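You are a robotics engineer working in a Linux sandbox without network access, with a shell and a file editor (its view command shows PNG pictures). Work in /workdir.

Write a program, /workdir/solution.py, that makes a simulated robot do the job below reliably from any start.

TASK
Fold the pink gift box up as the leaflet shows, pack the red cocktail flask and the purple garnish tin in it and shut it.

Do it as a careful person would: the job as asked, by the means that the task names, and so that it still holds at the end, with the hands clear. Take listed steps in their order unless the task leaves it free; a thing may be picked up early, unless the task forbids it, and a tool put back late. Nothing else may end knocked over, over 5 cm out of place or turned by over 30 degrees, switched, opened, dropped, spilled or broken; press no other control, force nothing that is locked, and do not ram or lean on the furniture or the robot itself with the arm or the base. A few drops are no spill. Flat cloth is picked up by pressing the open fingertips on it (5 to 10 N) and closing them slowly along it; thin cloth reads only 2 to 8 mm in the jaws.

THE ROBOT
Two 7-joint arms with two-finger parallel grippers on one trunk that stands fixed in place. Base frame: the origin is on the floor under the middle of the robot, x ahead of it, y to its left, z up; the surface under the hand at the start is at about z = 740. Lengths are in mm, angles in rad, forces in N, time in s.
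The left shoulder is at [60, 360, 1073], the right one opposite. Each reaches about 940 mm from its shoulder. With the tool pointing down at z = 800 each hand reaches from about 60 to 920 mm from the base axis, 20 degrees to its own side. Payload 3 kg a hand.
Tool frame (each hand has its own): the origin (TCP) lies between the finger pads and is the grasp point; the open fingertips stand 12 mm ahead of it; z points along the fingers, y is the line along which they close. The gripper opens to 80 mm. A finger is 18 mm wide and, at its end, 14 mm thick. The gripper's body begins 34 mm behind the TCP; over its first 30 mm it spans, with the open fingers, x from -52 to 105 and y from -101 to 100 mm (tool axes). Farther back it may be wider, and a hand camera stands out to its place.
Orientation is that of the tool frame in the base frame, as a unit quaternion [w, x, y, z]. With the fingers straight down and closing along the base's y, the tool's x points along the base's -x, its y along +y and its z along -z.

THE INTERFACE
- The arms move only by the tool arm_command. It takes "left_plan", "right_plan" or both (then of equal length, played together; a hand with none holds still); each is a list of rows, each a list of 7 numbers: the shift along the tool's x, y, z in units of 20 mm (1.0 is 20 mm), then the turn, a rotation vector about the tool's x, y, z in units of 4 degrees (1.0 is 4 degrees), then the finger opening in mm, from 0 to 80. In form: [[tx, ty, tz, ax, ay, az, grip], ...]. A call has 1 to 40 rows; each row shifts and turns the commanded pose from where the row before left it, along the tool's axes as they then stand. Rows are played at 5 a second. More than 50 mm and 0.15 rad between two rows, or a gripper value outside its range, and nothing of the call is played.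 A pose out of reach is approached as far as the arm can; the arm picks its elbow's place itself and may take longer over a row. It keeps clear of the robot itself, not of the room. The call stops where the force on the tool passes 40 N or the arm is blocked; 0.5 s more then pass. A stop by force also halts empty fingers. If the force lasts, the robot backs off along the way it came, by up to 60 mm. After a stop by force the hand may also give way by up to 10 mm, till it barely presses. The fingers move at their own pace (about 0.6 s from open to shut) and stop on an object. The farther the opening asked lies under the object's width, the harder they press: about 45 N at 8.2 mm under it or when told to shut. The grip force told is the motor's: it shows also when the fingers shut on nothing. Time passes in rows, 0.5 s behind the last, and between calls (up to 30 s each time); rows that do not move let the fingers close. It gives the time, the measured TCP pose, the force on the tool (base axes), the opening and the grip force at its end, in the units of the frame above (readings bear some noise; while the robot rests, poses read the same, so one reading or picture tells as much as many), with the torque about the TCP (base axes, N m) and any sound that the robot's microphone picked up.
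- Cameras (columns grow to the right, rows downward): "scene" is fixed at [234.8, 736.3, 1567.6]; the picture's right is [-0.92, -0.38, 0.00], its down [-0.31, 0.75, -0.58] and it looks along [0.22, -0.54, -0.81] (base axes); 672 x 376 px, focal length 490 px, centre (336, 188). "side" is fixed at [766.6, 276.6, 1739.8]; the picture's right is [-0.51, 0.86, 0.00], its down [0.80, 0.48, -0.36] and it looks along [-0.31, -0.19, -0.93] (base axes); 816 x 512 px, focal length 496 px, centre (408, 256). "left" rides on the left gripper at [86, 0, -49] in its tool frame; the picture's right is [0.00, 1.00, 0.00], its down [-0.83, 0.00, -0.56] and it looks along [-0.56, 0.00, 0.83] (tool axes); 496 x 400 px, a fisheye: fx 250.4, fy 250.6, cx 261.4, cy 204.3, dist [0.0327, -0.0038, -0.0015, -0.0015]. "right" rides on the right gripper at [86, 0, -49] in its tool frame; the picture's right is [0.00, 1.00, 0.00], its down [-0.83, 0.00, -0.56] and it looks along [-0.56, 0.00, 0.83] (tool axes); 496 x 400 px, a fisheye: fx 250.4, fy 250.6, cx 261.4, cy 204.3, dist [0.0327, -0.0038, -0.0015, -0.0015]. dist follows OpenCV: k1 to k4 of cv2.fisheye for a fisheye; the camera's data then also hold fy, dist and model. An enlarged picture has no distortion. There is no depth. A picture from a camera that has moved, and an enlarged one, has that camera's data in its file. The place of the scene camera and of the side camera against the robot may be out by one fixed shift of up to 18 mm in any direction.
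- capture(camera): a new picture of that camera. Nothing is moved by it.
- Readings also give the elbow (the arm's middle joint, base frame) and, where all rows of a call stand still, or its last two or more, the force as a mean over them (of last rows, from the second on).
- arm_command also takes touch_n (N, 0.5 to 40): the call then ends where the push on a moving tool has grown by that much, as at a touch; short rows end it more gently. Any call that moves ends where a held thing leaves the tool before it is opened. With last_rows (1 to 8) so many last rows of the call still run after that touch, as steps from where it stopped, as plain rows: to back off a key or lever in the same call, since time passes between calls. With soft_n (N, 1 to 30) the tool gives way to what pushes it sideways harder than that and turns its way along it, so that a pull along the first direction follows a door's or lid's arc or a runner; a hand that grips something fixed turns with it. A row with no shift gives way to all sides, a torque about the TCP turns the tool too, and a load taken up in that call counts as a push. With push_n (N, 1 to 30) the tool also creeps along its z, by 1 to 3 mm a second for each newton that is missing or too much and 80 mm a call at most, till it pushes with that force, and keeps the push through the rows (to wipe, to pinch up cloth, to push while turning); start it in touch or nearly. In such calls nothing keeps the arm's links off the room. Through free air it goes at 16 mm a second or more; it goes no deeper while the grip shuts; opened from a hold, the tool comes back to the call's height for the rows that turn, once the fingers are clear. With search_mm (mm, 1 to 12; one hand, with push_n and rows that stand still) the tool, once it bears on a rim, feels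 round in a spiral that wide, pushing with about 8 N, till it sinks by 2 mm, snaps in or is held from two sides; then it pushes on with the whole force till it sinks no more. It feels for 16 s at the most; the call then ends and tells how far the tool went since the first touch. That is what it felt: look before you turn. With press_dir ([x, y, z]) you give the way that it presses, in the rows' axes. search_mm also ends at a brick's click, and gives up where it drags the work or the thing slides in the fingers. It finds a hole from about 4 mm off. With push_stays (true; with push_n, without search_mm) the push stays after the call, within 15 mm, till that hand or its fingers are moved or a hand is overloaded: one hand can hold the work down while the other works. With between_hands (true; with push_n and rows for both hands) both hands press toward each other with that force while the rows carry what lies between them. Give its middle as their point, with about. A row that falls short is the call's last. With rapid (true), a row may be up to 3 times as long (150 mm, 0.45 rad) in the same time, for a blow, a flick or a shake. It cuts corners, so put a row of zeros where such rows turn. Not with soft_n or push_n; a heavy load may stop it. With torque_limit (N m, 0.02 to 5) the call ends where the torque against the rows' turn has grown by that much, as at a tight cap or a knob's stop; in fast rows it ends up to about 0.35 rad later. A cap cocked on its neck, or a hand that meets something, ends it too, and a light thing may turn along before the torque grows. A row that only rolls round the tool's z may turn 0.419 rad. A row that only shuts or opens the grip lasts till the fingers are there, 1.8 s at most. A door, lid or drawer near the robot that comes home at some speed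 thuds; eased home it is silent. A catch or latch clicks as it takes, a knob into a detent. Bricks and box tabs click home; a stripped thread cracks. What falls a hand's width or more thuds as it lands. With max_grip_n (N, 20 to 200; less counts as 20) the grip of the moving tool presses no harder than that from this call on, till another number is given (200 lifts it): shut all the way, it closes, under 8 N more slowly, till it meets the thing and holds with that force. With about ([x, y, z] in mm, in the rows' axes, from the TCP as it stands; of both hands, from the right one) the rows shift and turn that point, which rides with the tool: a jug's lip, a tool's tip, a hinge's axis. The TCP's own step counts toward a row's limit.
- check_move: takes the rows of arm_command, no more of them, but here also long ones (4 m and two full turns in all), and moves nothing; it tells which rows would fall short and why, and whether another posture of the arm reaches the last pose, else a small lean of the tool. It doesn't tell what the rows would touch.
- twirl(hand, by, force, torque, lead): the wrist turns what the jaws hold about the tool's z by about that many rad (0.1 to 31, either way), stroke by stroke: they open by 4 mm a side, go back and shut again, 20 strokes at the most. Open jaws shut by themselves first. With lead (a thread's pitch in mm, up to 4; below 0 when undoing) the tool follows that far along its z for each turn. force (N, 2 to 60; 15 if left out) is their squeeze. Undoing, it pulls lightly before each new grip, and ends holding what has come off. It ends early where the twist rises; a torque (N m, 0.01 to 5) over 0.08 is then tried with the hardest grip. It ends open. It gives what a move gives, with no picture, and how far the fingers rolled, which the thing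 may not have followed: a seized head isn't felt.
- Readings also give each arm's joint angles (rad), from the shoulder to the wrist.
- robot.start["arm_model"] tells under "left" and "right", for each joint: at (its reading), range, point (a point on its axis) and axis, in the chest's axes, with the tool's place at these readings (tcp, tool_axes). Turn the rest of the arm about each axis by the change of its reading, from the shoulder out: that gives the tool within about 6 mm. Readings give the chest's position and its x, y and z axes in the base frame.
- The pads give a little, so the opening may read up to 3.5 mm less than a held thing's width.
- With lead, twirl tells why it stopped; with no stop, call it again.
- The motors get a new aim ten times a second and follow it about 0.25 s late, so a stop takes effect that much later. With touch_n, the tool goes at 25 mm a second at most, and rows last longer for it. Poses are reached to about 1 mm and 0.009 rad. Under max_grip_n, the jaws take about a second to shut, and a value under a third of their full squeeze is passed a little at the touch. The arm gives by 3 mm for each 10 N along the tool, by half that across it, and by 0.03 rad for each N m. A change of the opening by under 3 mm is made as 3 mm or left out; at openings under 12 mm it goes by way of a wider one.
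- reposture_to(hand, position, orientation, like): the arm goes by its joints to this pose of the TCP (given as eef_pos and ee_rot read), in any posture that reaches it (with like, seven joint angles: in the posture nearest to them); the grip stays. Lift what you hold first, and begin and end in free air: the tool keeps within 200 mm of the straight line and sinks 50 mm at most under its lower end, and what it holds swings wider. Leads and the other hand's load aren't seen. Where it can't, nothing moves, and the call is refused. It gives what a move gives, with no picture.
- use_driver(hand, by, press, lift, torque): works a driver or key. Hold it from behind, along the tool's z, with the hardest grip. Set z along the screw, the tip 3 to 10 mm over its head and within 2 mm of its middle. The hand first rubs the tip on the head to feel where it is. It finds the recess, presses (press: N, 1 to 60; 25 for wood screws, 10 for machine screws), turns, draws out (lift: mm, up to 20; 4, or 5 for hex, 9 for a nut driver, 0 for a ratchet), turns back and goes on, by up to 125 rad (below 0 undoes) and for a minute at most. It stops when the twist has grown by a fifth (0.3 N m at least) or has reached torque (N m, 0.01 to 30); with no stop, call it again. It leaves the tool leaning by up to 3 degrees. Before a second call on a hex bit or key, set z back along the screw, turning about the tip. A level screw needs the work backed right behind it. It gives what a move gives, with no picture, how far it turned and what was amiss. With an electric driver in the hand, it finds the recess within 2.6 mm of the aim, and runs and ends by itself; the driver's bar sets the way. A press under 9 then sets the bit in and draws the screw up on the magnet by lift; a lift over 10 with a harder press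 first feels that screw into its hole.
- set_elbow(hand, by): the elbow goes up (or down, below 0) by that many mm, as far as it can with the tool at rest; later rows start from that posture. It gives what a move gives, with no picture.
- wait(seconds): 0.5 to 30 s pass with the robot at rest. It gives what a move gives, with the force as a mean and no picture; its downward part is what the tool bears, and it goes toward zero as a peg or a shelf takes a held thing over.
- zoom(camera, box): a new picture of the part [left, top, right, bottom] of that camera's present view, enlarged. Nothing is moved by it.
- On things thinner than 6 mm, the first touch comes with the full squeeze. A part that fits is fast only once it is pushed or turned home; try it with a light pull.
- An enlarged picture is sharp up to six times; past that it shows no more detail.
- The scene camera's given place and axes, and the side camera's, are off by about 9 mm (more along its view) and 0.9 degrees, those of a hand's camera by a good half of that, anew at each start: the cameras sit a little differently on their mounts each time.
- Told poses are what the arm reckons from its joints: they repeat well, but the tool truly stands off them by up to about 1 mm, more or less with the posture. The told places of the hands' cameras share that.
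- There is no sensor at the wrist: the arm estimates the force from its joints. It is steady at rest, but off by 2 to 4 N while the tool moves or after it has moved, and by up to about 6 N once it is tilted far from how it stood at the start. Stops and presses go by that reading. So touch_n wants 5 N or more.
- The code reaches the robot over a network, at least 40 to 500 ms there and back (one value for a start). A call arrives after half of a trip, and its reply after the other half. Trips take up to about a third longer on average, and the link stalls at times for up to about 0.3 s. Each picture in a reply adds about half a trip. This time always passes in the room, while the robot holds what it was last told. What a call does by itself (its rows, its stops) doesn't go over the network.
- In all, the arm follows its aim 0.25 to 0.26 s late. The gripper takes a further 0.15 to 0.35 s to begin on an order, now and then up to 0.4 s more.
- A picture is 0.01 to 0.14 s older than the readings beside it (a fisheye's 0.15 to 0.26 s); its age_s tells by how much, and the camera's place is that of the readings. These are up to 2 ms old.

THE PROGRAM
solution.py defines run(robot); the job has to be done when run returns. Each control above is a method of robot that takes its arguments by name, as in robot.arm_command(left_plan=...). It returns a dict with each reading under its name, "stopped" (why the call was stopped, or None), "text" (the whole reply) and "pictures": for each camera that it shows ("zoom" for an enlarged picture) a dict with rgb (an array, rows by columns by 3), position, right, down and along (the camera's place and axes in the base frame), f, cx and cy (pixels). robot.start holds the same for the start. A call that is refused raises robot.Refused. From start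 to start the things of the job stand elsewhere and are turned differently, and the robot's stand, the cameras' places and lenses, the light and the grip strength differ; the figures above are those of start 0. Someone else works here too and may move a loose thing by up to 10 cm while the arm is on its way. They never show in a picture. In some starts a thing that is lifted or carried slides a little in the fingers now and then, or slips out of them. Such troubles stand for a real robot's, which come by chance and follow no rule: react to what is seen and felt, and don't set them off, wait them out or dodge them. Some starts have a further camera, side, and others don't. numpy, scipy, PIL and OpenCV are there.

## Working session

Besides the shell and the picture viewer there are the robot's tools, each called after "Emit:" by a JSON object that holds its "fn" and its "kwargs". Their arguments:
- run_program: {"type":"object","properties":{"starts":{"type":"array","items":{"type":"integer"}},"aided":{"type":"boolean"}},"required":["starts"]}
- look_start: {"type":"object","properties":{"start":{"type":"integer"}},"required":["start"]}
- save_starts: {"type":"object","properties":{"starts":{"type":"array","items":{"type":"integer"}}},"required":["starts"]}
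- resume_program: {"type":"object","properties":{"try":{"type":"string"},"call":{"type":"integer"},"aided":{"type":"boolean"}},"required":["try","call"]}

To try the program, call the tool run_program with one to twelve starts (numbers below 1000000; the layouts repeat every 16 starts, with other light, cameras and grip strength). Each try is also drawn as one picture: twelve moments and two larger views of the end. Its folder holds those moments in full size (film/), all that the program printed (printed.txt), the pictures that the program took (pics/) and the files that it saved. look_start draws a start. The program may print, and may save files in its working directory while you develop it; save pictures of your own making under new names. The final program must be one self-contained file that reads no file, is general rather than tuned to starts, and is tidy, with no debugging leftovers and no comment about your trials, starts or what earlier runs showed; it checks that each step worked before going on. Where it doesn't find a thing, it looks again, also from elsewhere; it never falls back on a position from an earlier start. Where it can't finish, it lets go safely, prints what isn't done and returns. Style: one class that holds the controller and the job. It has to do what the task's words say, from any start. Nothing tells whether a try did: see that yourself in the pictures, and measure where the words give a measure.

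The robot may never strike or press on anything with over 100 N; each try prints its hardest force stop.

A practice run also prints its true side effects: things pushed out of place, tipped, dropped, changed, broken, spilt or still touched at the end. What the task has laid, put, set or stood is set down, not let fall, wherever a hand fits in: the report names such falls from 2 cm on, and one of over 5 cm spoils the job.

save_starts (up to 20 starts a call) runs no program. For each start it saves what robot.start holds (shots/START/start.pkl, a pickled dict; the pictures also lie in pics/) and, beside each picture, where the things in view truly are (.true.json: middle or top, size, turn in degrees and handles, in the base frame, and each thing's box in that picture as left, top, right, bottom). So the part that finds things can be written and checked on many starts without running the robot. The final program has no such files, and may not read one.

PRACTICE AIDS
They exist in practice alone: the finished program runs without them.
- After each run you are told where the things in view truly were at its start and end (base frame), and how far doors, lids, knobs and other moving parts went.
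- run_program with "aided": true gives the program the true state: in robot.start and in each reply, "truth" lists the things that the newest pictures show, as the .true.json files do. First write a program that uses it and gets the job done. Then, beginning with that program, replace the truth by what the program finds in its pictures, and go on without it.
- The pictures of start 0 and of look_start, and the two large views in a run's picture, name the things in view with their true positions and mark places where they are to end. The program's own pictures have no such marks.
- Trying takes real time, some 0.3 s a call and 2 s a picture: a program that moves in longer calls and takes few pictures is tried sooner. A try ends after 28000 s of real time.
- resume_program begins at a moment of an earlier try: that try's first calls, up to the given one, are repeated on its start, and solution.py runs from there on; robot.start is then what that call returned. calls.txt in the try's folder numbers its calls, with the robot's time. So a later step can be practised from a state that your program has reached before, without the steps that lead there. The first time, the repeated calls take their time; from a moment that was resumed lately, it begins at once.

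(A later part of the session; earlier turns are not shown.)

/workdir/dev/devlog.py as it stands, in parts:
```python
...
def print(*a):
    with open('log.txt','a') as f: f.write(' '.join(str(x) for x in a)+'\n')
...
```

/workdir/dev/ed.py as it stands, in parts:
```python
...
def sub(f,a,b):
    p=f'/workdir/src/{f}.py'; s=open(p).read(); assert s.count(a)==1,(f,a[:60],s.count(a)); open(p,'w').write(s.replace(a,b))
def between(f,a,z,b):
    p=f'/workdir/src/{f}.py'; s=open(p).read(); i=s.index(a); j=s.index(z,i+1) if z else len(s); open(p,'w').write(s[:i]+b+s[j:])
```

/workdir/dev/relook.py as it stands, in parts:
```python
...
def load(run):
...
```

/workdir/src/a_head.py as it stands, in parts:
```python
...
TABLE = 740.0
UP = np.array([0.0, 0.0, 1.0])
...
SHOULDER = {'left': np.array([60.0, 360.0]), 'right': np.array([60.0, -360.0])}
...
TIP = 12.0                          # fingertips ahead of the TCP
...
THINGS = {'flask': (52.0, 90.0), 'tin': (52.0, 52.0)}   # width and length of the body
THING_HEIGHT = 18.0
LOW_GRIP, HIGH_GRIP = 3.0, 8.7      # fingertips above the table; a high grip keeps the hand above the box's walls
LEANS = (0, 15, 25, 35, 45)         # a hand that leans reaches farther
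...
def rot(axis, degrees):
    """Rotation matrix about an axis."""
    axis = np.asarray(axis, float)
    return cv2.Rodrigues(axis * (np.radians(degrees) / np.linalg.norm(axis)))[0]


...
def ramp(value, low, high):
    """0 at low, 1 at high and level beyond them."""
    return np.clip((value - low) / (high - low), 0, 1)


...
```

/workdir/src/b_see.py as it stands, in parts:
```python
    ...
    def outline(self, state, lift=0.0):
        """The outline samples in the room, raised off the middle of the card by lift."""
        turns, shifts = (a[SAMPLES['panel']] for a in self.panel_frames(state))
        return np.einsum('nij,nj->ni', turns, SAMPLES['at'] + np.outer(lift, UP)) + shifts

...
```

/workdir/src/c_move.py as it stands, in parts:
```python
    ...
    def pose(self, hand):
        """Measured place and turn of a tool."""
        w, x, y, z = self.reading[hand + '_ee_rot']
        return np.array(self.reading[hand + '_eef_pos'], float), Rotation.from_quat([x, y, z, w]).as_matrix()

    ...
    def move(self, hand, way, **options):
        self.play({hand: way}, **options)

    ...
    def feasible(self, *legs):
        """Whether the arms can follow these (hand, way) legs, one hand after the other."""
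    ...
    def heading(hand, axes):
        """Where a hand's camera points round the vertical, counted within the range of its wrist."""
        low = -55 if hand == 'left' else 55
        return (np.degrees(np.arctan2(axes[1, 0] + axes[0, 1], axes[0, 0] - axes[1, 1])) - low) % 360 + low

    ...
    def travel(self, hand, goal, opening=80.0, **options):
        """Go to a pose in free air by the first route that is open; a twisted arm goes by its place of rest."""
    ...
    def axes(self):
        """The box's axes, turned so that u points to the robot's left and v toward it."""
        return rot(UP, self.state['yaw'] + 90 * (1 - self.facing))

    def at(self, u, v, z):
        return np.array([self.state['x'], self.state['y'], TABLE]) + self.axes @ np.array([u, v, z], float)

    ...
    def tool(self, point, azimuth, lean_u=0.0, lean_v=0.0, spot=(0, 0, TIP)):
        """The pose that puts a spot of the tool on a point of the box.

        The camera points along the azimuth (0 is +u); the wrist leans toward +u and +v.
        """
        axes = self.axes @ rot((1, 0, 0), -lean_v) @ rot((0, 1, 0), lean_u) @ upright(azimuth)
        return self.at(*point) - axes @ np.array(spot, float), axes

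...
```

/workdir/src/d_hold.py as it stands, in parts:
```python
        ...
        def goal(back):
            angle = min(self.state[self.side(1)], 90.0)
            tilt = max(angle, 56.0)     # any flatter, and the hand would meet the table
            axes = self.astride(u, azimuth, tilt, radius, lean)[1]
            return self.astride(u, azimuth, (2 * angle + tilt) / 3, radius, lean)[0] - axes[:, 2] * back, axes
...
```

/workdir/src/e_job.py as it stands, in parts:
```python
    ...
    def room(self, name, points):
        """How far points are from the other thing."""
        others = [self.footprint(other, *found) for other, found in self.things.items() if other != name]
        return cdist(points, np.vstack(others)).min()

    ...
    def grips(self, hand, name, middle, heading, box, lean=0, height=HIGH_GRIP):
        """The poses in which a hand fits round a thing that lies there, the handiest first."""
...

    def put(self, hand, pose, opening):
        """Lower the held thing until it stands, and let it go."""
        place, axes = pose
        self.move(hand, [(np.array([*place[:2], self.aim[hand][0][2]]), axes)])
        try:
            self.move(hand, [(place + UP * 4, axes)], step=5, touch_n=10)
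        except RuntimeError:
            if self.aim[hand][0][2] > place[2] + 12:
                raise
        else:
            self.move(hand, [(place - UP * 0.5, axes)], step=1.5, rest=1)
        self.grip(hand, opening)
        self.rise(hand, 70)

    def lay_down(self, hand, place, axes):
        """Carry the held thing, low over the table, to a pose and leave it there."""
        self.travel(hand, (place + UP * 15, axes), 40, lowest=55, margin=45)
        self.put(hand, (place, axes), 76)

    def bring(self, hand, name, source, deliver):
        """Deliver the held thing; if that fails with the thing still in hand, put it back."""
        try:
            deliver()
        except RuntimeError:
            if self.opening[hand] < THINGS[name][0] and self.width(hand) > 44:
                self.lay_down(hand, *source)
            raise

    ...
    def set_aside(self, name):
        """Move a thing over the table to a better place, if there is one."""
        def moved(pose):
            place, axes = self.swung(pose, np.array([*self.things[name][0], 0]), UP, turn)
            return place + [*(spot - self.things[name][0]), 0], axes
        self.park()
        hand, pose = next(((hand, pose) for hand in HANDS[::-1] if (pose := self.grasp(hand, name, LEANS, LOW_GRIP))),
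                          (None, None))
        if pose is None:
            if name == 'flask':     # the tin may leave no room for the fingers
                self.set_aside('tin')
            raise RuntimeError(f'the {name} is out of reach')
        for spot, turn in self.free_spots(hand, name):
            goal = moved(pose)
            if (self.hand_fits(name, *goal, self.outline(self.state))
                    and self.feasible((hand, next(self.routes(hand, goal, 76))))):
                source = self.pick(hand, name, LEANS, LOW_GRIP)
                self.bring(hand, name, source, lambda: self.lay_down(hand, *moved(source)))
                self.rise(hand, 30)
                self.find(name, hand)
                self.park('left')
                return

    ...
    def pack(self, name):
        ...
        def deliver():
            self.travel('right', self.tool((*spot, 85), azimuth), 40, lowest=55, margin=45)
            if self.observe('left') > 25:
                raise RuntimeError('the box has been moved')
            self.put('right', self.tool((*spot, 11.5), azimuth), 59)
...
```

```bash
cd /workdir; cat dev/trace.py; cat dev/brief.sh; python3 dev/trace.py 050_start40 485 615 | cut -c1-220
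```

```text
# trace.py run first last : per-call poses (box frame), forces, truth
import sys,pickle,numpy as np,glob
sys.path.insert(0,'/workdir/dev')
from scipy.spatial.transform import Rotation as Rot
np.set_printoptions(precision=1,suppress=True,linewidth=220)
d=glob.glob(f'/workdir/runs/{sys.argv[1]}*')[0]; rec=pickle.load(open(d+'/dev.pkl','rb'))[2]; a,b=int(sys.argv[2]),int(sys.argv[3]); last=''
for x in rec:
    if a<=x['n']<=b:
        st=x['state']; r=x['r']; yaw=st['yaw']+(180 if np.sin(np.radians(st['yaw']))<0 else 0); B=Rot.from_euler('z',yaw,degrees=True).as_matrix().T; c=np.array([st['x'],st['y'],740])
        o=f"#{x['n']} {r['clock']:.0f} {'/'.join(x['who'].split('/')[-2:])}"
        for h in (('left','right') if '-b' in sys.argv else x['hands']):
            q=r[h+'_ee_rot']; M=Rot.from_quat([*q[1:],q[0]]).as_matrix(); p=np.array(r[h+'_eef_pos']); F=np.array(r.get(h+'_mean force',r[h+'_ft_force']))
            o+=f" {h[0]}{B@(p+12*M[:,2]-c)} F{(B@F).round().astype(int)} g{r[h+'_gripper_width']:.1f}"
            e=B@(p-x['aim'][h][0])
            if np.linalg.norm(e)>2: o+=f' d{e}'
        if '-c' in sys.argv:
            from arm import clear
            k=clear(r['left_joint angles'],r['right_joint angles'],r['left_gripper_width'],r['right_gripper_width']); o+=f' c{k[0]:.0f} {k[1]}-{k[2]}'
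        t=x['ttext']; tt=[w for w in t.split() if w not in last.split()]; last=t
        print(o,' '.join(tt),r['stopped'] or '')
#!/usr/bin/env python3
# brief.sh RUN : steps, troubles and notes only
import sys,glob,re
for d in sorted(glob.glob(f'/workdir/runs/{sys.argv[1]}*')):
    out=[];ck=0;last=''
    for l in open(d+'/log.txt'):
        l=l.rstrip()
        if l.startswith('     check'): ck+=1; continue
        if l.startswith('edge') or 'held thing left' in l and 'NOTE' in l or (l.startswith('[') and 'FAILED' not in l): continue
        if ck: out.append(f'<{ck}ck>'); ck=0
        if l.startswith('=='): out.append(l.split()[1]+':'+''.join(w[0] for w in l.split()[2:] if w not in('the','a','in'))); continue
        if 'click' in l: out.append('click'); continue
        l=re.sub(r'the commanded pose.*|\(the readings.*','',l).replace(' the ',' ')
        out.append('\n   !'+(l[:46] if 'FAILED' in l else l.strip()[:150])+'\n  ')
    print('---',d.split('/')[-1],re.sub(r'\n\s*\n','\n',' '.join(out)))
#485 816 deliver/travel r[19.8 10.5 85.7] F[1 0 0] g51.5 T(506,168,89) fr90 ri89 in90 ba40 li4 s+90 w+90 fe+90 be+86 s-89 fe-90 be-85 
#487 818 deliver/put r[19.9  9.1 85.2] F[1 1 0] g51.5  
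#488 822 deliver/put r[19.4  9.4 14.9] F[ 0  0 -1] g51.5  
#489 823 deliver/put r[20.2  8.9 13. ] F[-1  0  4] g51.5 d[ 0.2 -0.6  2. ]  
#490 825 put/grip r[20.2  8.9 13. ] F[0 0 0] g58.6 d[ 0.2 -0.6  2. ] T(506,171,88) ba39 
#491 827 put/rise r[20.   8.5 82.6] F[1 0 2] g58.6  
#492 828 pack_things/pack r[ 20.    9.2 129.1] F[0 0 1] g79.7  
#498 835 pick/travel r[-343.5 -296.1  107.2] F[2 0 0] g75.6 fl48 w-91 
#501 837 pack/pick r[-344.4 -302.1   39.2] F[1 0 0] g75.6 ba39 
#503 840 pack/pick r[-344.3 -302.3    9. ] F[0 1 1] g75.6  
#504 841 pick/grip r[-344.1 -302.2    9. ] F[1 0 1] g50.2  
#505 842 pack/pick r[-344.2 -302.2   24.3] F[ 0 -1  1] g50.2  
#507 846 deliver/travel r[-196.5 -155.1  219.6] F[1 0 1] g39.7 d[-156.5 -155.   134.6] li4 fl48 w+90 stopped in row 11 (right hand): the held thing left the tool; the commanded pose is now the measured one
#508 847 travel/straighten r[-196.5 -155.2  219.7] F[1 1 1] g39.7  
#510 850 park/travel r[-344.2   54.2  287.4] F[1 0 0] g79.7 be+86 
#511 851 travel/straighten l[205.9  20.1 140.3] F[0 0 1] g80.0  
#513 856 park/travel l[325.5  64.5 288.1] F[-1  0  1] g80.0 T(506,171,89) ba39 
#514 857 find_box/overviews l[225.4  71.1 287.3] F[-1 -1  0] g80.0 r[-343.9   54.   288.4] F[0 0 2] g79.7 T(506,171,88) s+90 
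#519 861 park/travel l[326.8  63.1 287.9] F[ 0 -1  0] g80.0 T(506,171,89) 
#522 866 approach/travel r[-55.2  75.8  97. ] F[0 0 0] g35.6 T(506,171,88) s+90 s-89 be-85 
#524 868 square_up/pinch_side r[-55.3  76.9  35.9] F[0 0 1] g35.6 ba31 be+85 fe-90 be-84 
#525 869 pinch_side/grip r[-55.3  76.9  36. ] F[1 0 2] g2.8 T(507,170,87) s+89 be+84 
#527 872 square_up/carry r[41.8 86.5 36.2] F[1 0 1] g2.8 T(501,271,90) 
#528 873 release/let_go r[-55.5  77.5  36.1] F[2 0 1] g2.8  
#529 875 let_go/grip r[-55.5  77.5  36. ] F[1 0 1] g35.6 T(501,272,90) 
#530 876 release/let_go r[-55.9  78.4 130.7] F[ 0 -1  0] g35.6 w-91 
#532 880 look/travel r[-199.8   69.4  260.1] F[ 1 -1  1] g80.0 fl48 
#535 884 park/travel r[-442.6   61.9  287. ] F[1 1 1] g80.0 s-89 fe-90 
#537 886 free_spots/overviews l[127.   58.9 287.5] F[-1  0  0] g80.0 r[-442.3   61.3  288. ] F[ 1 -1  0] g80.0 be+84 be-84 
#542 889 travel/straighten r[-442.4   61.1  287.8] F[-1 -1  0] g80.0  
#544 892 pick/travel r[-315.2 -169.9  103.9] F[ 1 -1  1] g76.0 ba31 w-91 
#547 895 set_aside/pick r[-315.8 -170.4   32.7] F[ 1 -1  0] g76.0  
#549 897 set_aside/pick r[-315.7 -170.3    3.1] F[ 1 -1  1] g76.0  
#550 899 pick/grip r[-315.7 -170.3    3.1] F[ 1 -1  1] g50.8  
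#551 900 set_aside/pick r[-315.2 -170.5   17.5] F[ 2 -2  0] g50.8  
#553 903 lay_down/travel r[-318.9 -205.7   17.1] F[ 1 -1  0] g50.8  
#554 904 lay_down/put r[-319.2 -206.    17.5] F[ 0 -2  0] g50.8  
#555 906 lay_down/put r[-319.2 -206.2    7.9] F[ 1 -1  0] g50.8  
#556 907 lay_down/put r[-319.3 -205.8    3.2] F[ 1 -1  2] g50.8  
#557 909 put/grip r[-319.3 -205.8    3.2] F[1 0 2] g76.0  
#558 910 put/rise r[-318.6 -206.    74.1] F[ 1 -2  1] g76.0  
#559 911 set_aside/rise r[-318.6 -205.7  104.2] F[1 0 0] g76.0  
#562 914 park/travel l[227.6  49.  288.1] F[ 0 -2  0] g80.0 s-89 
#565 919 approach/travel r[-53.9  76.2  96.7] F[ 0 -1  0] g36.0 s+89 be+84 
#567 920 square_up/pinch_side r[-55.6  77.8  36.3] F[1 0 1] g36.0 fe-90 
#568 922 pinch_side/grip r[-55.3  78.1  36.5] F[ 1 -1  1] g2.8 T(500,271,90) 
#570 925 square_up/carry r[-163.6   75.8   36.6] F[ 1 -1  2] g2.8 T(501,163,90) 
#571 926 release/let_go r[-56.1  76.8  36.7] F[2 0 2] g2.8  
#572 928 let_go/grip r[-56.   76.8  36.8] F[1 0 1] g35.6  
#573 929 release/let_go r[-57.   78.1 131.3] F[ 1 -1  0] g35.6 w-91 
#574 930 travel/straighten r[-56.8  78.3 131.6] F[1 0 2] g35.6  
#576 934 look/travel r[-199.7   69.9  260.2] F[ 1 -1  1] g80.0 fl48 
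#578 936 travel/straighten l[335.7  50.  288.1] F[-1  0  0] g80.0  
#580 940 look/travel l[209.9  19.8 140.2] F[ 0 -1  0] g80.0 fr90 fe-90 
#584 945 pick/travel r[-208.6 -207.2  107.9] F[ 1 -1  0] g76.0 ba31 be-84 
#587 947 pack/pick r[-209.7 -204.5   38.3] F[1 0 1] g76.0  
#589 950 pack/pick r[-209.7 -204.3    8.8] F[1 0 1] g76.0  
#590 951 pick/grip r[-209.6 -204.3    9. ] F[1 0 1] g50.5  
#591 952 pack/pick r[-209.8 -204.6   24. ] F[ 0 -1  0] g50.5  
#593 958 deliver/travel r[-40.8   0.1  84.9] F[ 0 -1  1] g50.5 w+90 be+84 
#595 959 deliver/put r[-40.   -0.6  84.6] F[ 1 -1  1] g50.5  
#596 963 deliver/put r[-40.5  -0.1  14.6] F[0 0 0] g50.5  
#597 964 deliver/put r[-40.2  -0.3  11.9] F[0 0 4] g50.5  
#598 966 put/grip r[-40.3  -0.4   9.7] F[1 0 3] g58.6  
#599 968 put/rise r[-40.7  -0.5  78.8] F[ 0 -1  0] g58.6  
#600 969 pack_things/pack r[-40.1  -0.2 129.3] F[ 0 -2  0] g79.7 w-91 
#603 974 park/travel l[336.3  49.7 287.8] F[0 0 1] g80.0  
#604 975 travel/straighten r[-39.6   0.2 128.8] F[1 0 1] g79.7 fe-90 
#606 979 park/travel r[-334.6   58.9  288.2] F[ 0 -1  0] g79.7 fl48 w-91 
#607 981 <genexpr>/overviews l[235.7  60.  288.6] F[ 0 -1  0] g80.0 r[-334.6   58.7  288.2] F[0 1 0] g79.7 s+89 
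#610 983 travel/straighten r[-334.8   58.3  288.3] F[0 0 1] g79.7  
#612 986 look/travel r[-199.6   70.9  260.2] F[1 0 1] g79.7 be-84 
#615 991 approach/travel l[71.3 76.9 86.7] F[ 0  0 -1] g35.6 s-89 fe-90 
```

```bash
cd /workdir; ls runs/050_start40; cat runs/050_start40/printed.txt | tail -20; sed -n '500,512p' runs/050_start40/calls.txt | cut -c1-400; dev/brief.sh 050
```

```text
calls.txt
dev.pkl
film
film.png
log.txt
pics
printed.txt
solution.py
500 835.4 s check_move
501 837.3 s arm_command
502 837.5 s capture
503 839.6 s arm_command
504 841.4 s arm_command
505 842.5 s arm_command
506 842.7 s check_move
507 845.7 s arm_command
508 846.8 s reposture_to
509 847.0 s check_move
510 850.0 s arm_command
511 851.1 s reposture_to
512 851.4 s check_move
--- 050_start33 #0:st #20:mr #54:rns #80:rfs #119:ssu #159:ffe #177:ffe #186:fbe #232:fbe #240:rfw #266:lfw click #297:mr #305:cw #331:cw #377:cf #400:rbw #433:pf #461:pt #491:sl 
   !The box is folded, packed and shut.
   !END 858.6 T(506,178,89) fr90 ri90 in90 ba89 li91 fl89 w+88 fe+90 be+90 fe-90 be-90
  
--- 050_start38 #0:st #20:mr #90:rns #116:rfs #159:ssu #199:ffe #217:ffe #226:fbe #250:fbe #258:rfw #284:lfw click #315:mr #323:cw #349:cw #374:cf #397:rbw #430:pf #457:pt #487:sl 
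   !The box is folded, packed and shut.
   !END 876.3 T(492,177,89) fr90 ri90 in89 ba88 li93 fl87 fe+90 be+90 fe-90 be-90
  
--- 050_start40 #0:st #20:mr <12ck> #106:rns #133:rfs #175:ssu #215:ffe #233:ffe #242:fbe #266:fbe #274:rfw #300:lfw click #331:mr #338:cw #363:cw #409:cf #432:rbw #465:pf #493:pt 
   !NOTE #507 travel/deliver: heard: thud
   !pack tin: stopped in row 11 (right hand): held thing left tool;
   #609:sl 
   !The box is folded, packed and shut.
   !END 1071.2 T(503,180,91) fr90 ri89 in90 ba88 li93 fl87 fe+90 be+90 fe-90 be-90
  
--- 050_start45 #0:st #20:mr #55:rns #79:rfs #121:ssu #161:ffe #179:ffe #188:fbe #212:fbe #220:rfw #247:lfw click #279:mr #287:cw #314:cw #339:cf #362:rbw #395:pf #423:pt #454:sl 
   !The box is folded, packed and shut.
   !END 806.7 T(451,167,89) fr90 ri90 in89 ba88 fl88 fe+90 be+90 fe-90 be-89
  
```

View /workdir/runs/050_start40/film.png

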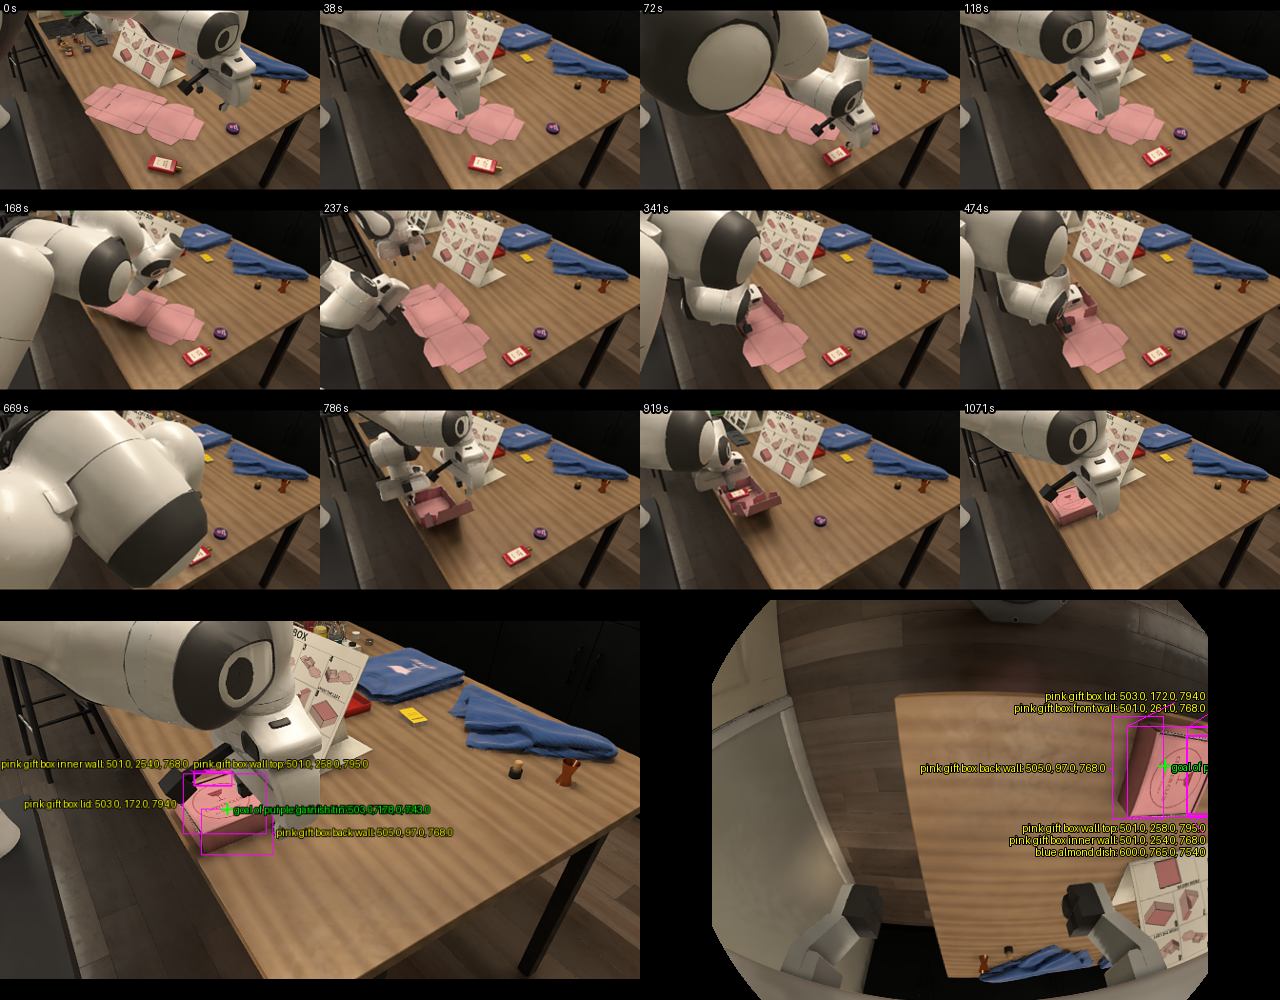

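```bash
cd /workdir; ls shots/0 shots/0/pics; python3 - <<'E'
import json,glob
j=json.load(open(glob.glob('shots/5/pics/*scene*.true.json')[0]))
print(type(j), (j[0] if isinstance(j,list) else list(j.items())[:2]))
E
cat src/b2_things.py; cat dev/mock3.py | head -150
```

```text
shots/0:
pics
start.pkl

shots/0/pics:
000_left.json
000_left.png
000_left.true.json
000_right.json
000_right.png
000_right.true.json
000_scene.json
000_scene.png
000_scene.true.json
000_side.json
000_side.png
000_side.true.json
<class 'dict'> [('time_s', 0.0), ('things', [{'name': 'pink gift box', 'centre': [588.0, 75.0, 741.0], 'size': [153.0, 163.0, 3.0], 'yaw': 172.0, 'tilt': 0, 'foot_top_z': [740.0, 743.0], 'box': [343, 170, 455, 257]}, {'name': 'red cocktail flask', 'centre': [637.0, -339.0, 749.0], 'size': [52.0, 110.0, 18.0], 'yaw': 161.0, 'tilt': 0, 'foot_top_z': [740.0, 758.0], 'box': [471, 90, 517, 116]}, {'name': 'pink gift box inside', 'top': [588.0, 73.0, 743.0], 'size': [126.0, 126.0], 'yaw': 172.0}, {'name': 'purple garnish tin', 'centre': [532.0, -333.0, 748.0], 'size': [52.0, 52.0, 17.0], 'yaw': -108.0, 'tilt': 0, 'foot_top_z': [740.0, 757.0], 'box': [521, 113, 546, 133]}, {'name': 'pink gift box lid flap', 'centre': [543.0, -231.0, 741.0], 'handles': [[541.0, -246.0, 741.0]], 'moves': 'turns', 'axis': [-0.99, 0.14, 0.0], 'pivot': [547.0, -209.0, 741.0], 'now': 0.0, 'shut_open': [90.0, 0.0], 'box': [475, 127, 530, 166]}, {'name': 'pink gift box right lid wing', 'centre': [466.0, -124.0, 741.0], 'handles': [[447.0, -134.0, 741.0]], 'moves': 'turns', 'axis': [0.14, 0.99, 0.0], 'pivot': [486.0, -124.0, 741.0], 'now': 0.0, 'shut_open': [90.0, 0.0], 'box': [475, 169, 532, 204]}, {'name': 'pink gift box lid', 'centre': [558.0, -134.0, 741.0], 'moves': 'turns', 'axis': [-0.99, 0.14, 0.0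], 'pivot': [569.0, -58.0, 741.0], 'now': 0.0, 'shut_open': [90.0, 0.0], 'box': [424, 131, 523, 201]}, {'name': 'pink gift box left lid wing', 'centre': [649.0, -151.0, 741.0], 'handles': [[663.0, -165.0, 741.0]], 'moves': 'turns', 'axis': [-0.14, -0.99, 0.0], 'pivot': [629.0, -144.0, 741.0], 'now': 0.0, 'shut_open': [90.0, 0.0], 'box': [422, 125, 470, 159]}, {'name': 'pink gift box front wall', 'centre': [604.0, 182.0, 741.0], 'moves': 'turns', 'axis': [0.99, -0.14, 0.0], 'pivot': [600.0, 156.0, 741.0], 'now': -0.0, 'shut_open': [90.0, 0.0], 'box': [320, 205, 392, 272]}, {'name': 'pink gift box wall top', 'centre': [608.0, 212.0, 741.0], 'moves': 'turns', 'axis': [0.99, -0.14, 0.0], 'pivot': [608.0, 208.0, 741.0], 'now': -0.0, 'shut_open': [90.0, 0.0], 'box': [319, 219, 368, 272]}, {'name': 'pink gift box inner wall', 'centre': [613.0, 241.0, 741.0], 'handles': [[615.0, 259.0, 741.0]], 'moves': 'turns', 'axis': [0.99, -0.14, 0.0], 'pivot': [609.0, 215.0, 741.0], 'now': -0.0, 'shut_open': [90.0, 0.0], 'box': [298, 220, 366, 286]}, {'name': 'pink gift box left front ear', 'centre': [706.0, 167.0, 741.0], 'handles': [[699.0, 190.0, 741.0]], 'moves': 'turns', 'axis': [0.99, -0.14, 0.0], 'pivot': [702.0, 137.0, 741.0], 'now': -0.0, 'shut_open': [90.0, 0.0], 'box': [308, 189, 343, 218]}, {'name': 'pink gift box left side', 'centre': [690.0, 60.0, 741.0], 'moves': 'turns', 'axis': [-0.14, -0.99, 0.0], 'pivot': [664.0, 64.0, 741.0], 'now': -0.0, 'shut_open': [90.0, 0.0], 'box': [329, 156, 402, 204]}, {'name': 'pink gift box right front ear', 'centre': [502.0, 196.0, 741.0], 'handles': [[509.0, 218.0, 741.0]], 'moves': 'turns', 'axis': [0.99, -0.14, 0.0], 'pivot': [497.0, 167.0, 741.0], 'now': -0.0, 'shut_open': [90.0, 0.0], 'box': [369, 256, 411, 288]}, {'name': 'pink gift box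 right side', 'centre': [486.0, 90.0, 741.0], 'moves': 'turns', 'axis': [0.14, 0.99, 0.0], 'pivot': [513.0, 86.0, 741.0], 'now': -0.0, 'shut_open': [90.0, 0.0], 'box': [393, 215, 474, 275]}, {'name': 'pink gift box right back ear', 'centre': [471.0, -16.0, 741.0], 'handles': [[472.0, -39.0, 741.0]], 'moves': 'turns', 'axis': [-0.99, 0.14, 0.0], 'pivot': [474.0, 13.0, 741.0], 'now': 0.0, 'shut_open': [90.0, 0.0], 'box': [455, 202, 490, 232]}])]
    # ------------------------------------------------------------ table, flask and tin

    def find_table(self, views):
        """Where the table's near edge (x) and its right end (y) are."""
        rise_x = rise_y = 0
        for view in views:
            orange = self.plan_view(view, 'orange')
            known = (self.plan_view(view, 'usable') > 0.99) & (self.plan_view(view, 'pink') < 0.1)
            rise_x = rise_x + (orange[2:] - orange[:-2]) * (known[2:] & known[:-2])
            rise_y = rise_y + (orange[:, 2:] - orange[:, :-2]) * (known[:, 2:] & known[:, :-2])
        x, y = (np.arange(*span, CELL)[1:-1] for span in AREA)
        row = np.argmax(rise_x.sum(1) * (x < self.state['x']))
        column = np.argmax(rise_y[row:row + 80].sum(0) * (y < self.state['y'] - 150))
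        return x[row], y[column]

    def patches(self, view, name):
        """Middle, size and heading of each patch on the table that has the colour of the flask or the tin."""
        colour = self.plan_view(view, name, THING_HEIGHT / 2, FINE_CELL)
        for level in (0.5, 0.8, 1.1):       # pink card in shadow is nearly as red as the flask
            patch = cv2.morphologyEx((colour > level).astype(np.uint8), cv2.MORPH_CLOSE, np.ones((7, 7), np.uint8))
            for contour in cv2.findContours(patch, cv2.RETR_LIST, cv2.CHAIN_APPROX_SIMPLE)[0]:
                if cv2.contourArea(contour, True) < 0:      # an outer edge, not that of a hole
                    corners = contour[:, 0, ::-1] * FINE_CELL + [AREA[0][0], AREA[1][0]]
                    middle, size, heading = cv2.minAreaRect(corners.astype(np.float32))
                    yield np.array(middle, float), np.sort(size) + FINE_CELL, heading + 90 * (size[1] > size[0])

    def find_thing(self, views, name):
        """Middle and heading of the flask's or the tin's body, or None if no view shows it.

        The flask has a white label, and it heads toward its golden cap.
        """
        def along(key, distances):
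            sites = [[*(middle + distance * unit(heading)), TABLE + THING_HEIGHT] for distance in distances]
            return read(view[key], self.project(view, np.array(sites))).mean()
        best, found = 30.0, None
        cap = THINGS[name][1] / 2 + np.array([7, 11, 15])
        for view in views:
            eye = self.camera(view)[0]
            for middle, size, heading in self.patches(view, name):
                smear = np.linalg.norm(middle - eye[:2]) * THING_HEIGHT / (eye[2] - TABLE)
                excess = size - THINGS[name]
                doubt = np.abs(excess - np.clip(excess, 0, smear)).sum() * 1.5 + smear / 2
                if (doubt < best and np.linalg.norm(middle - SHOULDER['right']) < REACH + 170
                        and (name == 'tin' or along('flask', range(-15, 16, 5)) < 0.25)):
                    best, found = doubt, (middle, heading + 180 * (along('yellow', -cap) > along('yellow', cap)))
        return found

# kinematic stand-in with joints and arm-arm clearance:  mock3.py [-v] starts...
import sys,pickle,json,traceback,numpy as np
sys.path.insert(0,'/workdir/dev')
from arm import *
G={}; exec(open('/workdir/solution.py').read(),G); G['print']=print
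V='-v' in sys.argv
np.set_printoptions(precision=2,suppress=True,linewidth=200)
H=('left','right')
EDGE={0:(360,-280),1:(410,-280),2:(410,-325),3:(460,-225),4:(510,-425),5:(460,-430),6:(410,-280),7:(510,-230),8:(410,-280),9:(460,-370),10:(460,-330),11:(410,-425),12:(360,-425),13:(360,-330),14:(460,-425),15:(510,-430)}
def truth(s):
    import glob; T={}
    for f in glob.glob(f'/workdir/shots/{s}/pics/*.true.json'):
        t=json.load(open(f)); T.update({x['name']:x for x in (t['things'] if isinstance(t,dict) else t)})
    return T
class R:
    class Refused(Exception): pass
    def __init__(m,s):
        m.start=pickle.load(open(f'/workdir/shots/{s}/start.pkl','rb')); m.s=dict(m.start); m.s['text']=''; m.s['stopped']=None; m.n=0
        m.q={h:track(h,m.s[h+'_joint angles'],*m.pose(h))[0] for h in H}; m.log=[]; m.sync()
    def pose(m,h):
        q=m.s[h+'_ee_rot']; return np.array(m.s[h+'_eef_pos']),Rot.from_quat([*q[1:],q[0]]).as_matrix()
    def sync(m):
        for h in H: m.s[h+'_joint angles']=list(m.q[h]); m.s[h+'_elbow']=list(fk(h,m.q[h])[2][3])
    def follow(m,plans):
        q=dict(m.q); X={h:m.pose(h) for h in H}; worst=(999,'',''); short=0; lim=(9,'')
        for i in range(max(len(p) for p in plans.values())):
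            for h,p in plans.items():
                r=p[i]
                if not any(r[:6]): continue
                x,M=X[h]; n=int(max(np.linalg.norm(r[:3])*20/30,np.linalg.norm(r[3:6])*4/6))+1; d=M@np.array(r[:3])*20/n; Q=Rot.from_rotvec(np.radians(np.array(r[3:6])*4)/n).as_matrix()
                for _ in range(n): x=x+d; M=M@Q; q[h],e=track(h,q[h],x,M)
                X[h]=x,M; short=max(short,e); g=np.minimum(q[h]-RG[:,0],RG[:,1]-q[h]); lim=min(lim,(round(g.min(),2),f'{h[0]}{g.argmin()+1}'))
            if np.linalg.norm(X['left'][0]-X['right'][0])<420 and any(any(p[i][:6]) for p in plans.values()): worst=min(worst,clear(q['left'],q['right'],*[m.s[h+'_gripper_width'] for h in H]))
        return q,X,worst,short,lim
    def note(m,worst,short,lim):
        st=[f.name for f in traceback.extract_stack() if f.filename=='<string>']; k=max([i for i,n in enumerate(st) if n=='step'] or [0])
        m.log.append(('/'.join(n for n in st[k+1:] if n not in('<lambda>','play','call','move')),worst,short,lim,[round(swivel(h,m.q[h])) for h in H]))
    def arm_command(m,left_plan=None,right_plan=None,**k):
        m.s=dict(m.s); m.n+=1; plans={h:p for h,p in zip(H,(left_plan,right_plan)) if p}
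        for p in plans.values():
            assert 1<=len(p)<=40,len(p); json.dumps(p)
            for r in p: assert np.linalg.norm(r[:3])*20<=50 and np.radians(np.linalg.norm(r[3:6])*4)<=.15 and 0<=r[6]<=80,r
        m.q,X,*res=m.follow(plans); m.note(*res)
        for h,p in plans.items():
            r=p[-1]; q=Rot.from_matrix(X[h][1]).as_quat(); m.s[h+'_eef_pos']=list(X[h][0]); m.s[h+'_ee_rot']=[q[3],*q[:3]]; m.s[h+'_gripper_width']={0:2.6,40:51}.get(r[6],r[6])
            m.s[h+'_ft_force']=[0,0,25*(abs(np.linalg.norm(p[0][:3])*20-1.1)<.12)]
        m.s['clock']+=len(left_plan or right_plan)*.2+.8; m.s['text']='heard: click'; m.sync()
        return m.s
    def reposture_to(m,hand,position,orientation,like):
        json.dumps([position,orientation,like]); m.s=dict(m.s); m.s[hand+'_eef_pos']=position; m.s[hand+'_ee_rot']=orientation; m.n+=1
        q,e=track(hand,like,*m.pose(hand)); assert e<3,e; q0=m.q[hand]; worst=(999,'',''); dev=0
        for t in np.linspace(0,1,6):
            m.q={**m.q,hand:q0+(q-q0)*t}; worst=min(worst,clear(m.q['left'],m.q['right'])); dev=max(dev,np.linalg.norm(fk(hand,m.q[hand])[0]-position))
        m.note(worst,0,(9,'')); m.dev.append(round(dev)); m.sync(); m.s['clock']+=1.5; return m.s
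    dev=[]
    def check_move(m,**k):
        assert all(1<=len(p)<=40 for p in k.values()) and len({len(p) for p in k.values()})==1; json.dumps(k); m.n+=1
        _,_,worst,short,lim=m.follow({h[:-5]:p for h,p in k.items()})
        if short>3 or worst[0]<-8:
            if V: print('   check',traceback.extract_stack()[-5].name,worst,round(short),lim)
            return {'short':1,'text':''}
        return {'text':''}
    def wait(m,seconds): m.s['clock']+=seconds; return m.s
    def capture(m,camera): m.n+=1; return {**m.s,'pictures':m.start['pictures']}
class J(G['GiftBoxJob']):
    def survey(s):
        T=truth(s.no); b=T['pink gift box']; s.state.update(x=b['centre'][0],y=b['centre'][1],yaw=(b['yaw']-90)%360); s.edge,s.table_end=EDGE[s.no%16]
        f=T['red cocktail flask']; t=T.get('purple garnish tin',{'centre':[865,46]})
        s.things={'flask':(np.array(f['centre'][:2])-9.5*G['unit'](f['yaw']+90),f['yaw']+90),'tin':(np.array(t['centre'][:2],float),0)}
        next(s.overviews()); list(s.calibration_views())
    def choose_station(s):
        super().choose_station(); s.lee={n:s.leeway(n,*s.things[n]) for n in s.things}
    def make_view(s,h,p): return None
    def plan_view(s,*a): return np.ones((180,310))
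    def observe(s,h,*p):
        s.robot.n+=1
        for n in p:
            if 'wing' in n and s.state[n]>0: s.state[n]=92
        return 0
    def find(s,n,h=0): return 0
    def find_box(s,*p): s.park()
    def put(s,h,pose,o):
        super().put(h,pose,o); n=s.cur; s.things[n]=(pose[0][:2],np.degrees(np.arctan2(pose[1][1,0],pose[1][0,0]))+s.rel if o>70 else 0)
        if o>70: print("   put",h,n,pose[0].round(),round(s.things[n][1]),s.state["front"]>0,s.state["back"]>0)
    def pick(s,h,n,*a): s.cur=n; p=super().pick(h,n,*a); s.rel=s.things[n][1]-np.degrees(np.arctan2(p[1][1,0],p[1][0,0])); return p
if __name__=='__main__':
  for st in [a for a in sys.argv[1:] if a!='-v']:
    r=R(st); j=J(r); j.no=int(st); j.run(); print("START",st,{n:round(j.lee[n]) for n in j.lee},'calls',r.n,'time',round(r.s['clock']),j.station,'reposture',r.dev if V else (len(r.dev),max(r.dev or [0]))); R.dev=[]
    last=None; out=[]
    for name,w,short,lim,sw in r.log:
        top=name.split('/')[0]
        if not out or out[-1][0]!=top: out.append([top,(999,),0,(9,''),None,''])
        o=out[-1]
        if w<o[1]: o[1]=w; o[4]=sw; o[5]=name[len(top):]
        o[2]=max(o[2],short); o[3]=min(o[3],lim)
    for top,w,short,lim,sw,sub in out:
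        if V or w[0]<18 or short>2 or lim[0]<.03: print(f'  {top+sub:44} {w[0]:4.0f} {"-".join(w[1:]):14} sw{sw} short {short:.0f} lim {lim[0]} {lim[1]}')
```

```bash
cd /workdir; python3 - <<'E'
import json,glob,numpy as np
EDGE={0:(360,-280),1:(410,-280),2:(410,-325),3:(460,-225),4:(510,-425),5:(460,-430),6:(410,-280),7:(510,-230),8:(410,-280),9:(460,-370),10:(460,-330),11:(410,-425),12:(360,-425),13:(360,-330),14:(460,-425),15:(510,-430)}
for s in range(16):
    T={}
    for f in glob.glob(f'shots/{s}/pics/*.true.json'):
        T.update({x['name']:x for x in json.load(open(f))['things']})
    x=EDGE[s][0]+91; y=min(0.3*x+15,np.sqrt(785**2-(x+45)**2)-285,np.sqrt(785**2-(x-50)**2)-390)
    o=[]
    for n,t in T.items():
        if 'gift box' in n or 'centre' not in t: continue
        u,v=t['centre'][1]-y,x-t['centre'][0]
        if u<150 and v>-520: o.append(f"{n[:18]}({u:.0f},{v:.0f}) {[round(a) for a in t.get('size',[])]} y{t.get('yaw')}")
    print(s,round(x),round(y),'; '.join(o))
E
```

```text
0 451 150 red cocktail flask(-281,-215) [52, 110, 18] y-35.0; purple garnish tin(-243,43) [52, 52, 17] y162.0
1 501 165 red cocktail flask(-311,18) [52, 110, 18] y141.0; purple garnish tin(-351,-229) [52, 52, 17] y-81.0
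2 501 165 red cocktail flask(-392,-117) [52, 110, 18] y-91.0; purple garnish tin(-287,56) [52, 52, 17] y-172.0
3 551 180 red cocktail flask(-202,-80) [52, 110, 18] y77.0; purple garnish tin(-134,-314) [52, 52, 17] y150.0
4 601 161 red cocktail flask(-501,16) [52, 110, 18] y-5.0; purple garnish tin(-451,-190) [52, 52, 17] y149.0
5 551 180 red cocktail flask(-519,-86) [52, 110, 18] y161.0; purple garnish tin(-513,19) [52, 52, 17] y-108.0
6 501 165 red cocktail flask(-326,-83) [52, 110, 18] y16.0; purple garnish tin(-318,36) [52, 52, 17] y-42.0
7 601 161 red cocktail flask(-229,-183) [52, 110, 18] y-30.0; purple garnish tin(-334,7) [52, 52, 17] y-81.0
8 501 165 red cocktail flask(-356,-34) [52, 110, 18] y-138.0; purple garnish tin(-354,-352) [52, 52, 17] y52.0
9 551 180 red cocktail flask(-418,-132) [52, 110, 18] y111.0; purple garnish tin(-475,-23) [52, 52, 17] y-170.0
10 551 180 red cocktail flask(-426,-86) [52, 110, 18] y-106.0; purple garnish tin(-447,-255) [52, 52, 17] y112.0
11 501 165 red cocktail flask(-521,-14) [52, 110, 18] y-43.0; purple garnish tin(-394,-233) [52, 52, 17] y35.0
12 451 150 red cocktail flask(-490,-285) [52, 110, 18] y154.0; purple garnish tin(-417,14) [52, 52, 17] y166.0
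13 451 150 red cocktail flask(-361,-42) [52, 110, 18] y-21.0; purple garnish tin(-333,-292) [52, 52, 17] y-46.0
14 551 180 red cocktail flask(-506,-46) [52, 110, 18] y54.0; purple garnish tin(-550,-281) [52, 52, 17] y38.0; leaflet(29,-313) [420, 193, 265] y-85.0
15 601 161 red cocktail flask(-398,-228) [52, 110, 18] y148.0; purple garnish tin(-404,-3) [52, 52, 17] y-164.0
```

```bash
cd /workdir
python3 - <<'E'
import sys; sys.path.insert(0,'dev')
from ed import *
f='src/e_job.py'
between(f,"    def hand_fits(","    def grips(",'''    @staticmethod
    def hand_meets(place, axes, box):
        """Whether an open hand at this pose, or above it, would meet points of the box."""
        x, y, z = ((box - place) @ axes).T
        inward = np.array([*(SHOULDER['right'] - place[:2]), 0]) @ axes[:, :2]
        joint = 88 * inward / np.linalg.norm(inward)
        wrist = (np.hypot(x - joint[0], y - joint[1]) < 58) & (z < -150)
        body = (np.abs(x) < 40) & (np.abs(y) < 106) & (z < -30)
        camera = (x > -58) & (x < 110) & (np.abs(y) < 45) & (z < -30)
        fingers = (np.abs(x) < 12) & (np.abs(y) < 56) & (z < TIP)
        return np.any(wrist | body | camera | fingers)

    def hand_fits(self, name, place, axes, box):
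        """Whether an open hand can come down to this pose past the box and the other thing."""
        tips = [(place + axes @ [0, sign * 45, TIP])[:2] for sign in (1, -1)]
        return not self.hand_meets(place, axes, box) and self.room(name, tips) > 10

''')
E
sed -n 15,40p src/e_job.py; cat dev/ed.py
```

```text
    def room(self, name, points):
        """How far points are from the other thing."""
        others = [self.footprint(other, *found) for other, found in self.things.items() if other != name]
        return cdist(points, np.vstack(others)).min()

    def hand_fits(self, name, place, axes, box):
        """Whether an open hand can come down to this pose past the other thing and the points of the box."""
        tips = [(place + axes @ [0, sign * 45, TIP])[:2] for sign in (1, -1)]
        x, y, z = ((box - place) @ axes).T
        inward = np.array([*(SHOULDER['right'] - place[:2]), 0]) @ axes[:, :2]
        joint = 88 * inward / np.linalg.norm(inward)
        wrist = (np.hypot(x - joint[0], y - joint[1]) < 58) & (z < -150)
        body = (np.abs(x) < 40) & (np.abs(y) < 106) & (z < -30)
        camera = (x > -58) & (x < 110) & (np.abs(y) < 45) & (z < -30)
        fingers = (np.abs(x) < 12) & (np.abs(y) < 56) & (z < TIP)
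        return not np.any(wrist | body | camera | fingers) and self.room(name, tips) > 10

    def grips(self, hand, name, middle, heading, box, lean=0, height=HIGH_GRIP):
        """The poses in which a hand fits round a thing that lies there, the handiest first."""
        away = (middle - SHOULDER[hand]) / np.linalg.norm(middle - SHOULDER[hand])
        headings = (heading, heading + 180) if name == 'flask' else range(0, 360, 15)
        liked, slant = away if lean else unit(200), unit(lean)[1]
        for camera in sorted(headings, key=lambda h: -unit(h) @ liked):
            axes = rot(UP, camera) @ rot((0, 1, 0), -lean) @ upright(0)
            place = [*(middle + 6 * slant * unit(camera)), TABLE + height + PAD_HALF * slant] - axes[:, 2] * TIP
            if (not lean or unit(camera) @ away > 0.5) and self.hand_fits(name, place, axes, box):
# from ed import sub, between : exact edits in src/
def sub(f,a,b):
    p=f'/workdir/src/{f}.py'; s=open(p).read(); assert s.count(a)==1,(f,a[:60],s.count(a)); open(p,'w').write(s.replace(a,b))
def between(f,a,z,b):
    p=f'/workdir/src/{f}.py'; s=open(p).read(); i=s.index(a); j=s.index(z,i+1) if z else len(s); open(p,'w').write(s[:i]+b+s[j:])Traceback (most recent call last):
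  File "<stdin>", line 4, in <module>
  File "/workdir/dev/ed.py", line 5, in between
    p=f'/workdir/src/{f}.py'; s=open(p).read(); i=s.index(a); j=s.index(z,i+1) if z else len(s); open(p,'w').write(s[:i]+b+s[j:])
                                ~~~~^^^
FileNotFoundError: [Errno 2] No such file or directory: '/workdir/src/src/e_job.py.py'
```

```bash
cd /workdir; python3 - <<'E'
import sys; sys.path.insert(0,'dev')
from ed import *
f='e_job'
between(f,"    def hand_fits(","    def grips(",'''    @staticmethod
    def hand_meets(place, axes, box):
        """Whether an open hand would meet points of the box as it comes down to this pose."""
        x, y, z = ((box - place) @ axes).T
        inward = np.array([*(SHOULDER['right'] - place[:2]), 0]) @ axes[:, :2]
        joint = 88 * inward / np.linalg.norm(inward)
        wrist = (np.hypot(x - joint[0], y - joint[1]) < 58) & (z < -150)
        body = (np.abs(x) < 40) & (np.abs(y) < 106) & (z < -30)
        camera = (x > -58) & (x < 110) & (np.abs(y) < 45) & (z < -30)
        fingers = (np.abs(x) < 12) & (np.abs(y) < 56) & (z < TIP)
        return np.any(wrist | body | camera | fingers)

    def hand_fits(self, name, place, axes, box):
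        """Whether there is room for an open hand at this pose beside the box and the other thing."""
        tips = [(place + axes @ [0, sign * 45, TIP])[:2] for sign in (1, -1)]
        return not self.hand_meets(place, axes, box) and self.room(name, tips) > 10

''')
sub(f,'''    def put(self, hand, pose, opening):''','''    def haul(self, hand, name, goal, corners=()):
        """Carry the held thing to a pose by the lowest free way: straight, or by the last of these corners."""
        def free(place, axes):
            under = (np.linalg.norm(box[:, :2] - place[:2], axis=1) < SWEEP[name]) & (box[:, 2] > place[2] - 22)
            return not under.any() and not self.hand_meets(place, axes, box)
        box = self.outline(self.state) + UP * 12
        start, axes = self.aim[hand]
        turn = self.heading(hand, goal[1]) - self.heading(hand, axes)
        for height, count in product(range(45, 250, 20), range(len(corners) + 1)):
            stops = [[*stop[:2], TABLE + TIP + height] for stop in (start, *corners[len(corners) - count:], goal[0])]
            line = np.vstack([np.linspace(a, b, 8, endpoint=False) for a, b in zip(stops, stops[1:])] + stops[-1:])
            way = [(place, rot(UP, turn * ramp(k, 0, 8)) @ axes) for k, place in enumerate(line)]
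            if all(free(*pose) for pose in way) and self.feasible((hand, way + [goal])):
                return self.move(hand, way + [goal], rest=2)
        return self.travel(hand, goal, self.opening[hand])

    def put(self, hand, pose, opening):''')
between(f,"    def lay_down(","    def bring(",'''    def lay_down(self, hand, name, place, axes):
        """Carry the held thing to a pose on the table and leave it there."""
        self.haul(hand, name, (place + UP * 15, axes))
        self.put(hand, (place, axes), 76)

''')
sub(f,"self.lay_down(hand, *source)","self.lay_down(hand, name, *source)")
sub(f,"self.lay_down(hand, *moved(source))","self.lay_down(hand, name, *moved(source))")
sub(f,"""            self.travel('right', self.tool((*spot, 85), azimuth), 40, lowest=55, margin=45)
""","""            round_lid = [self.at(u, -82 - SWEEP[name], 0) for u in (-330, -130)]
            self.haul('right', name, self.tool((*spot, 85), azimuth), round_lid)
""")
sub('a_head',"THING_HEIGHT = 18.0\n","SWEEP = {'flask': 74.0, 'tin': 50.0}                    # how far it reaches from the fingers, with a margin\nTHING_HEIGHT = 18.0\n")
E
grep -n "lowest\|margin" src/*.py
```

```text
src/a_head.py:41:SWEEP = {'flask': 74.0, 'tin': 50.0}                    # how far it reaches from the fingers, with a margin
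src/c_move.py:26:        """How far the lowest edge of a hand's fingertips is above the table."""
src/c_move.py:92:    def routes(self, hand, goal, opening, lowest=130.0, margin=60.0):
src/c_move.py:94:        top = max(TABLE + lowest, self.outline(self.state)[:, 2].max() + margin)
src/c_move.py:200:        """The pose whose lowest edge of the fingertips is at a point."""
src/d_hold.py:409:        self.travel('right', (place - axes[:, 2] * 70, axes), opening, lowest=280)
src/e_job.py:107:        """Carry the held thing to a pose by the lowest free way: straight, or by the last of these corners."""
```

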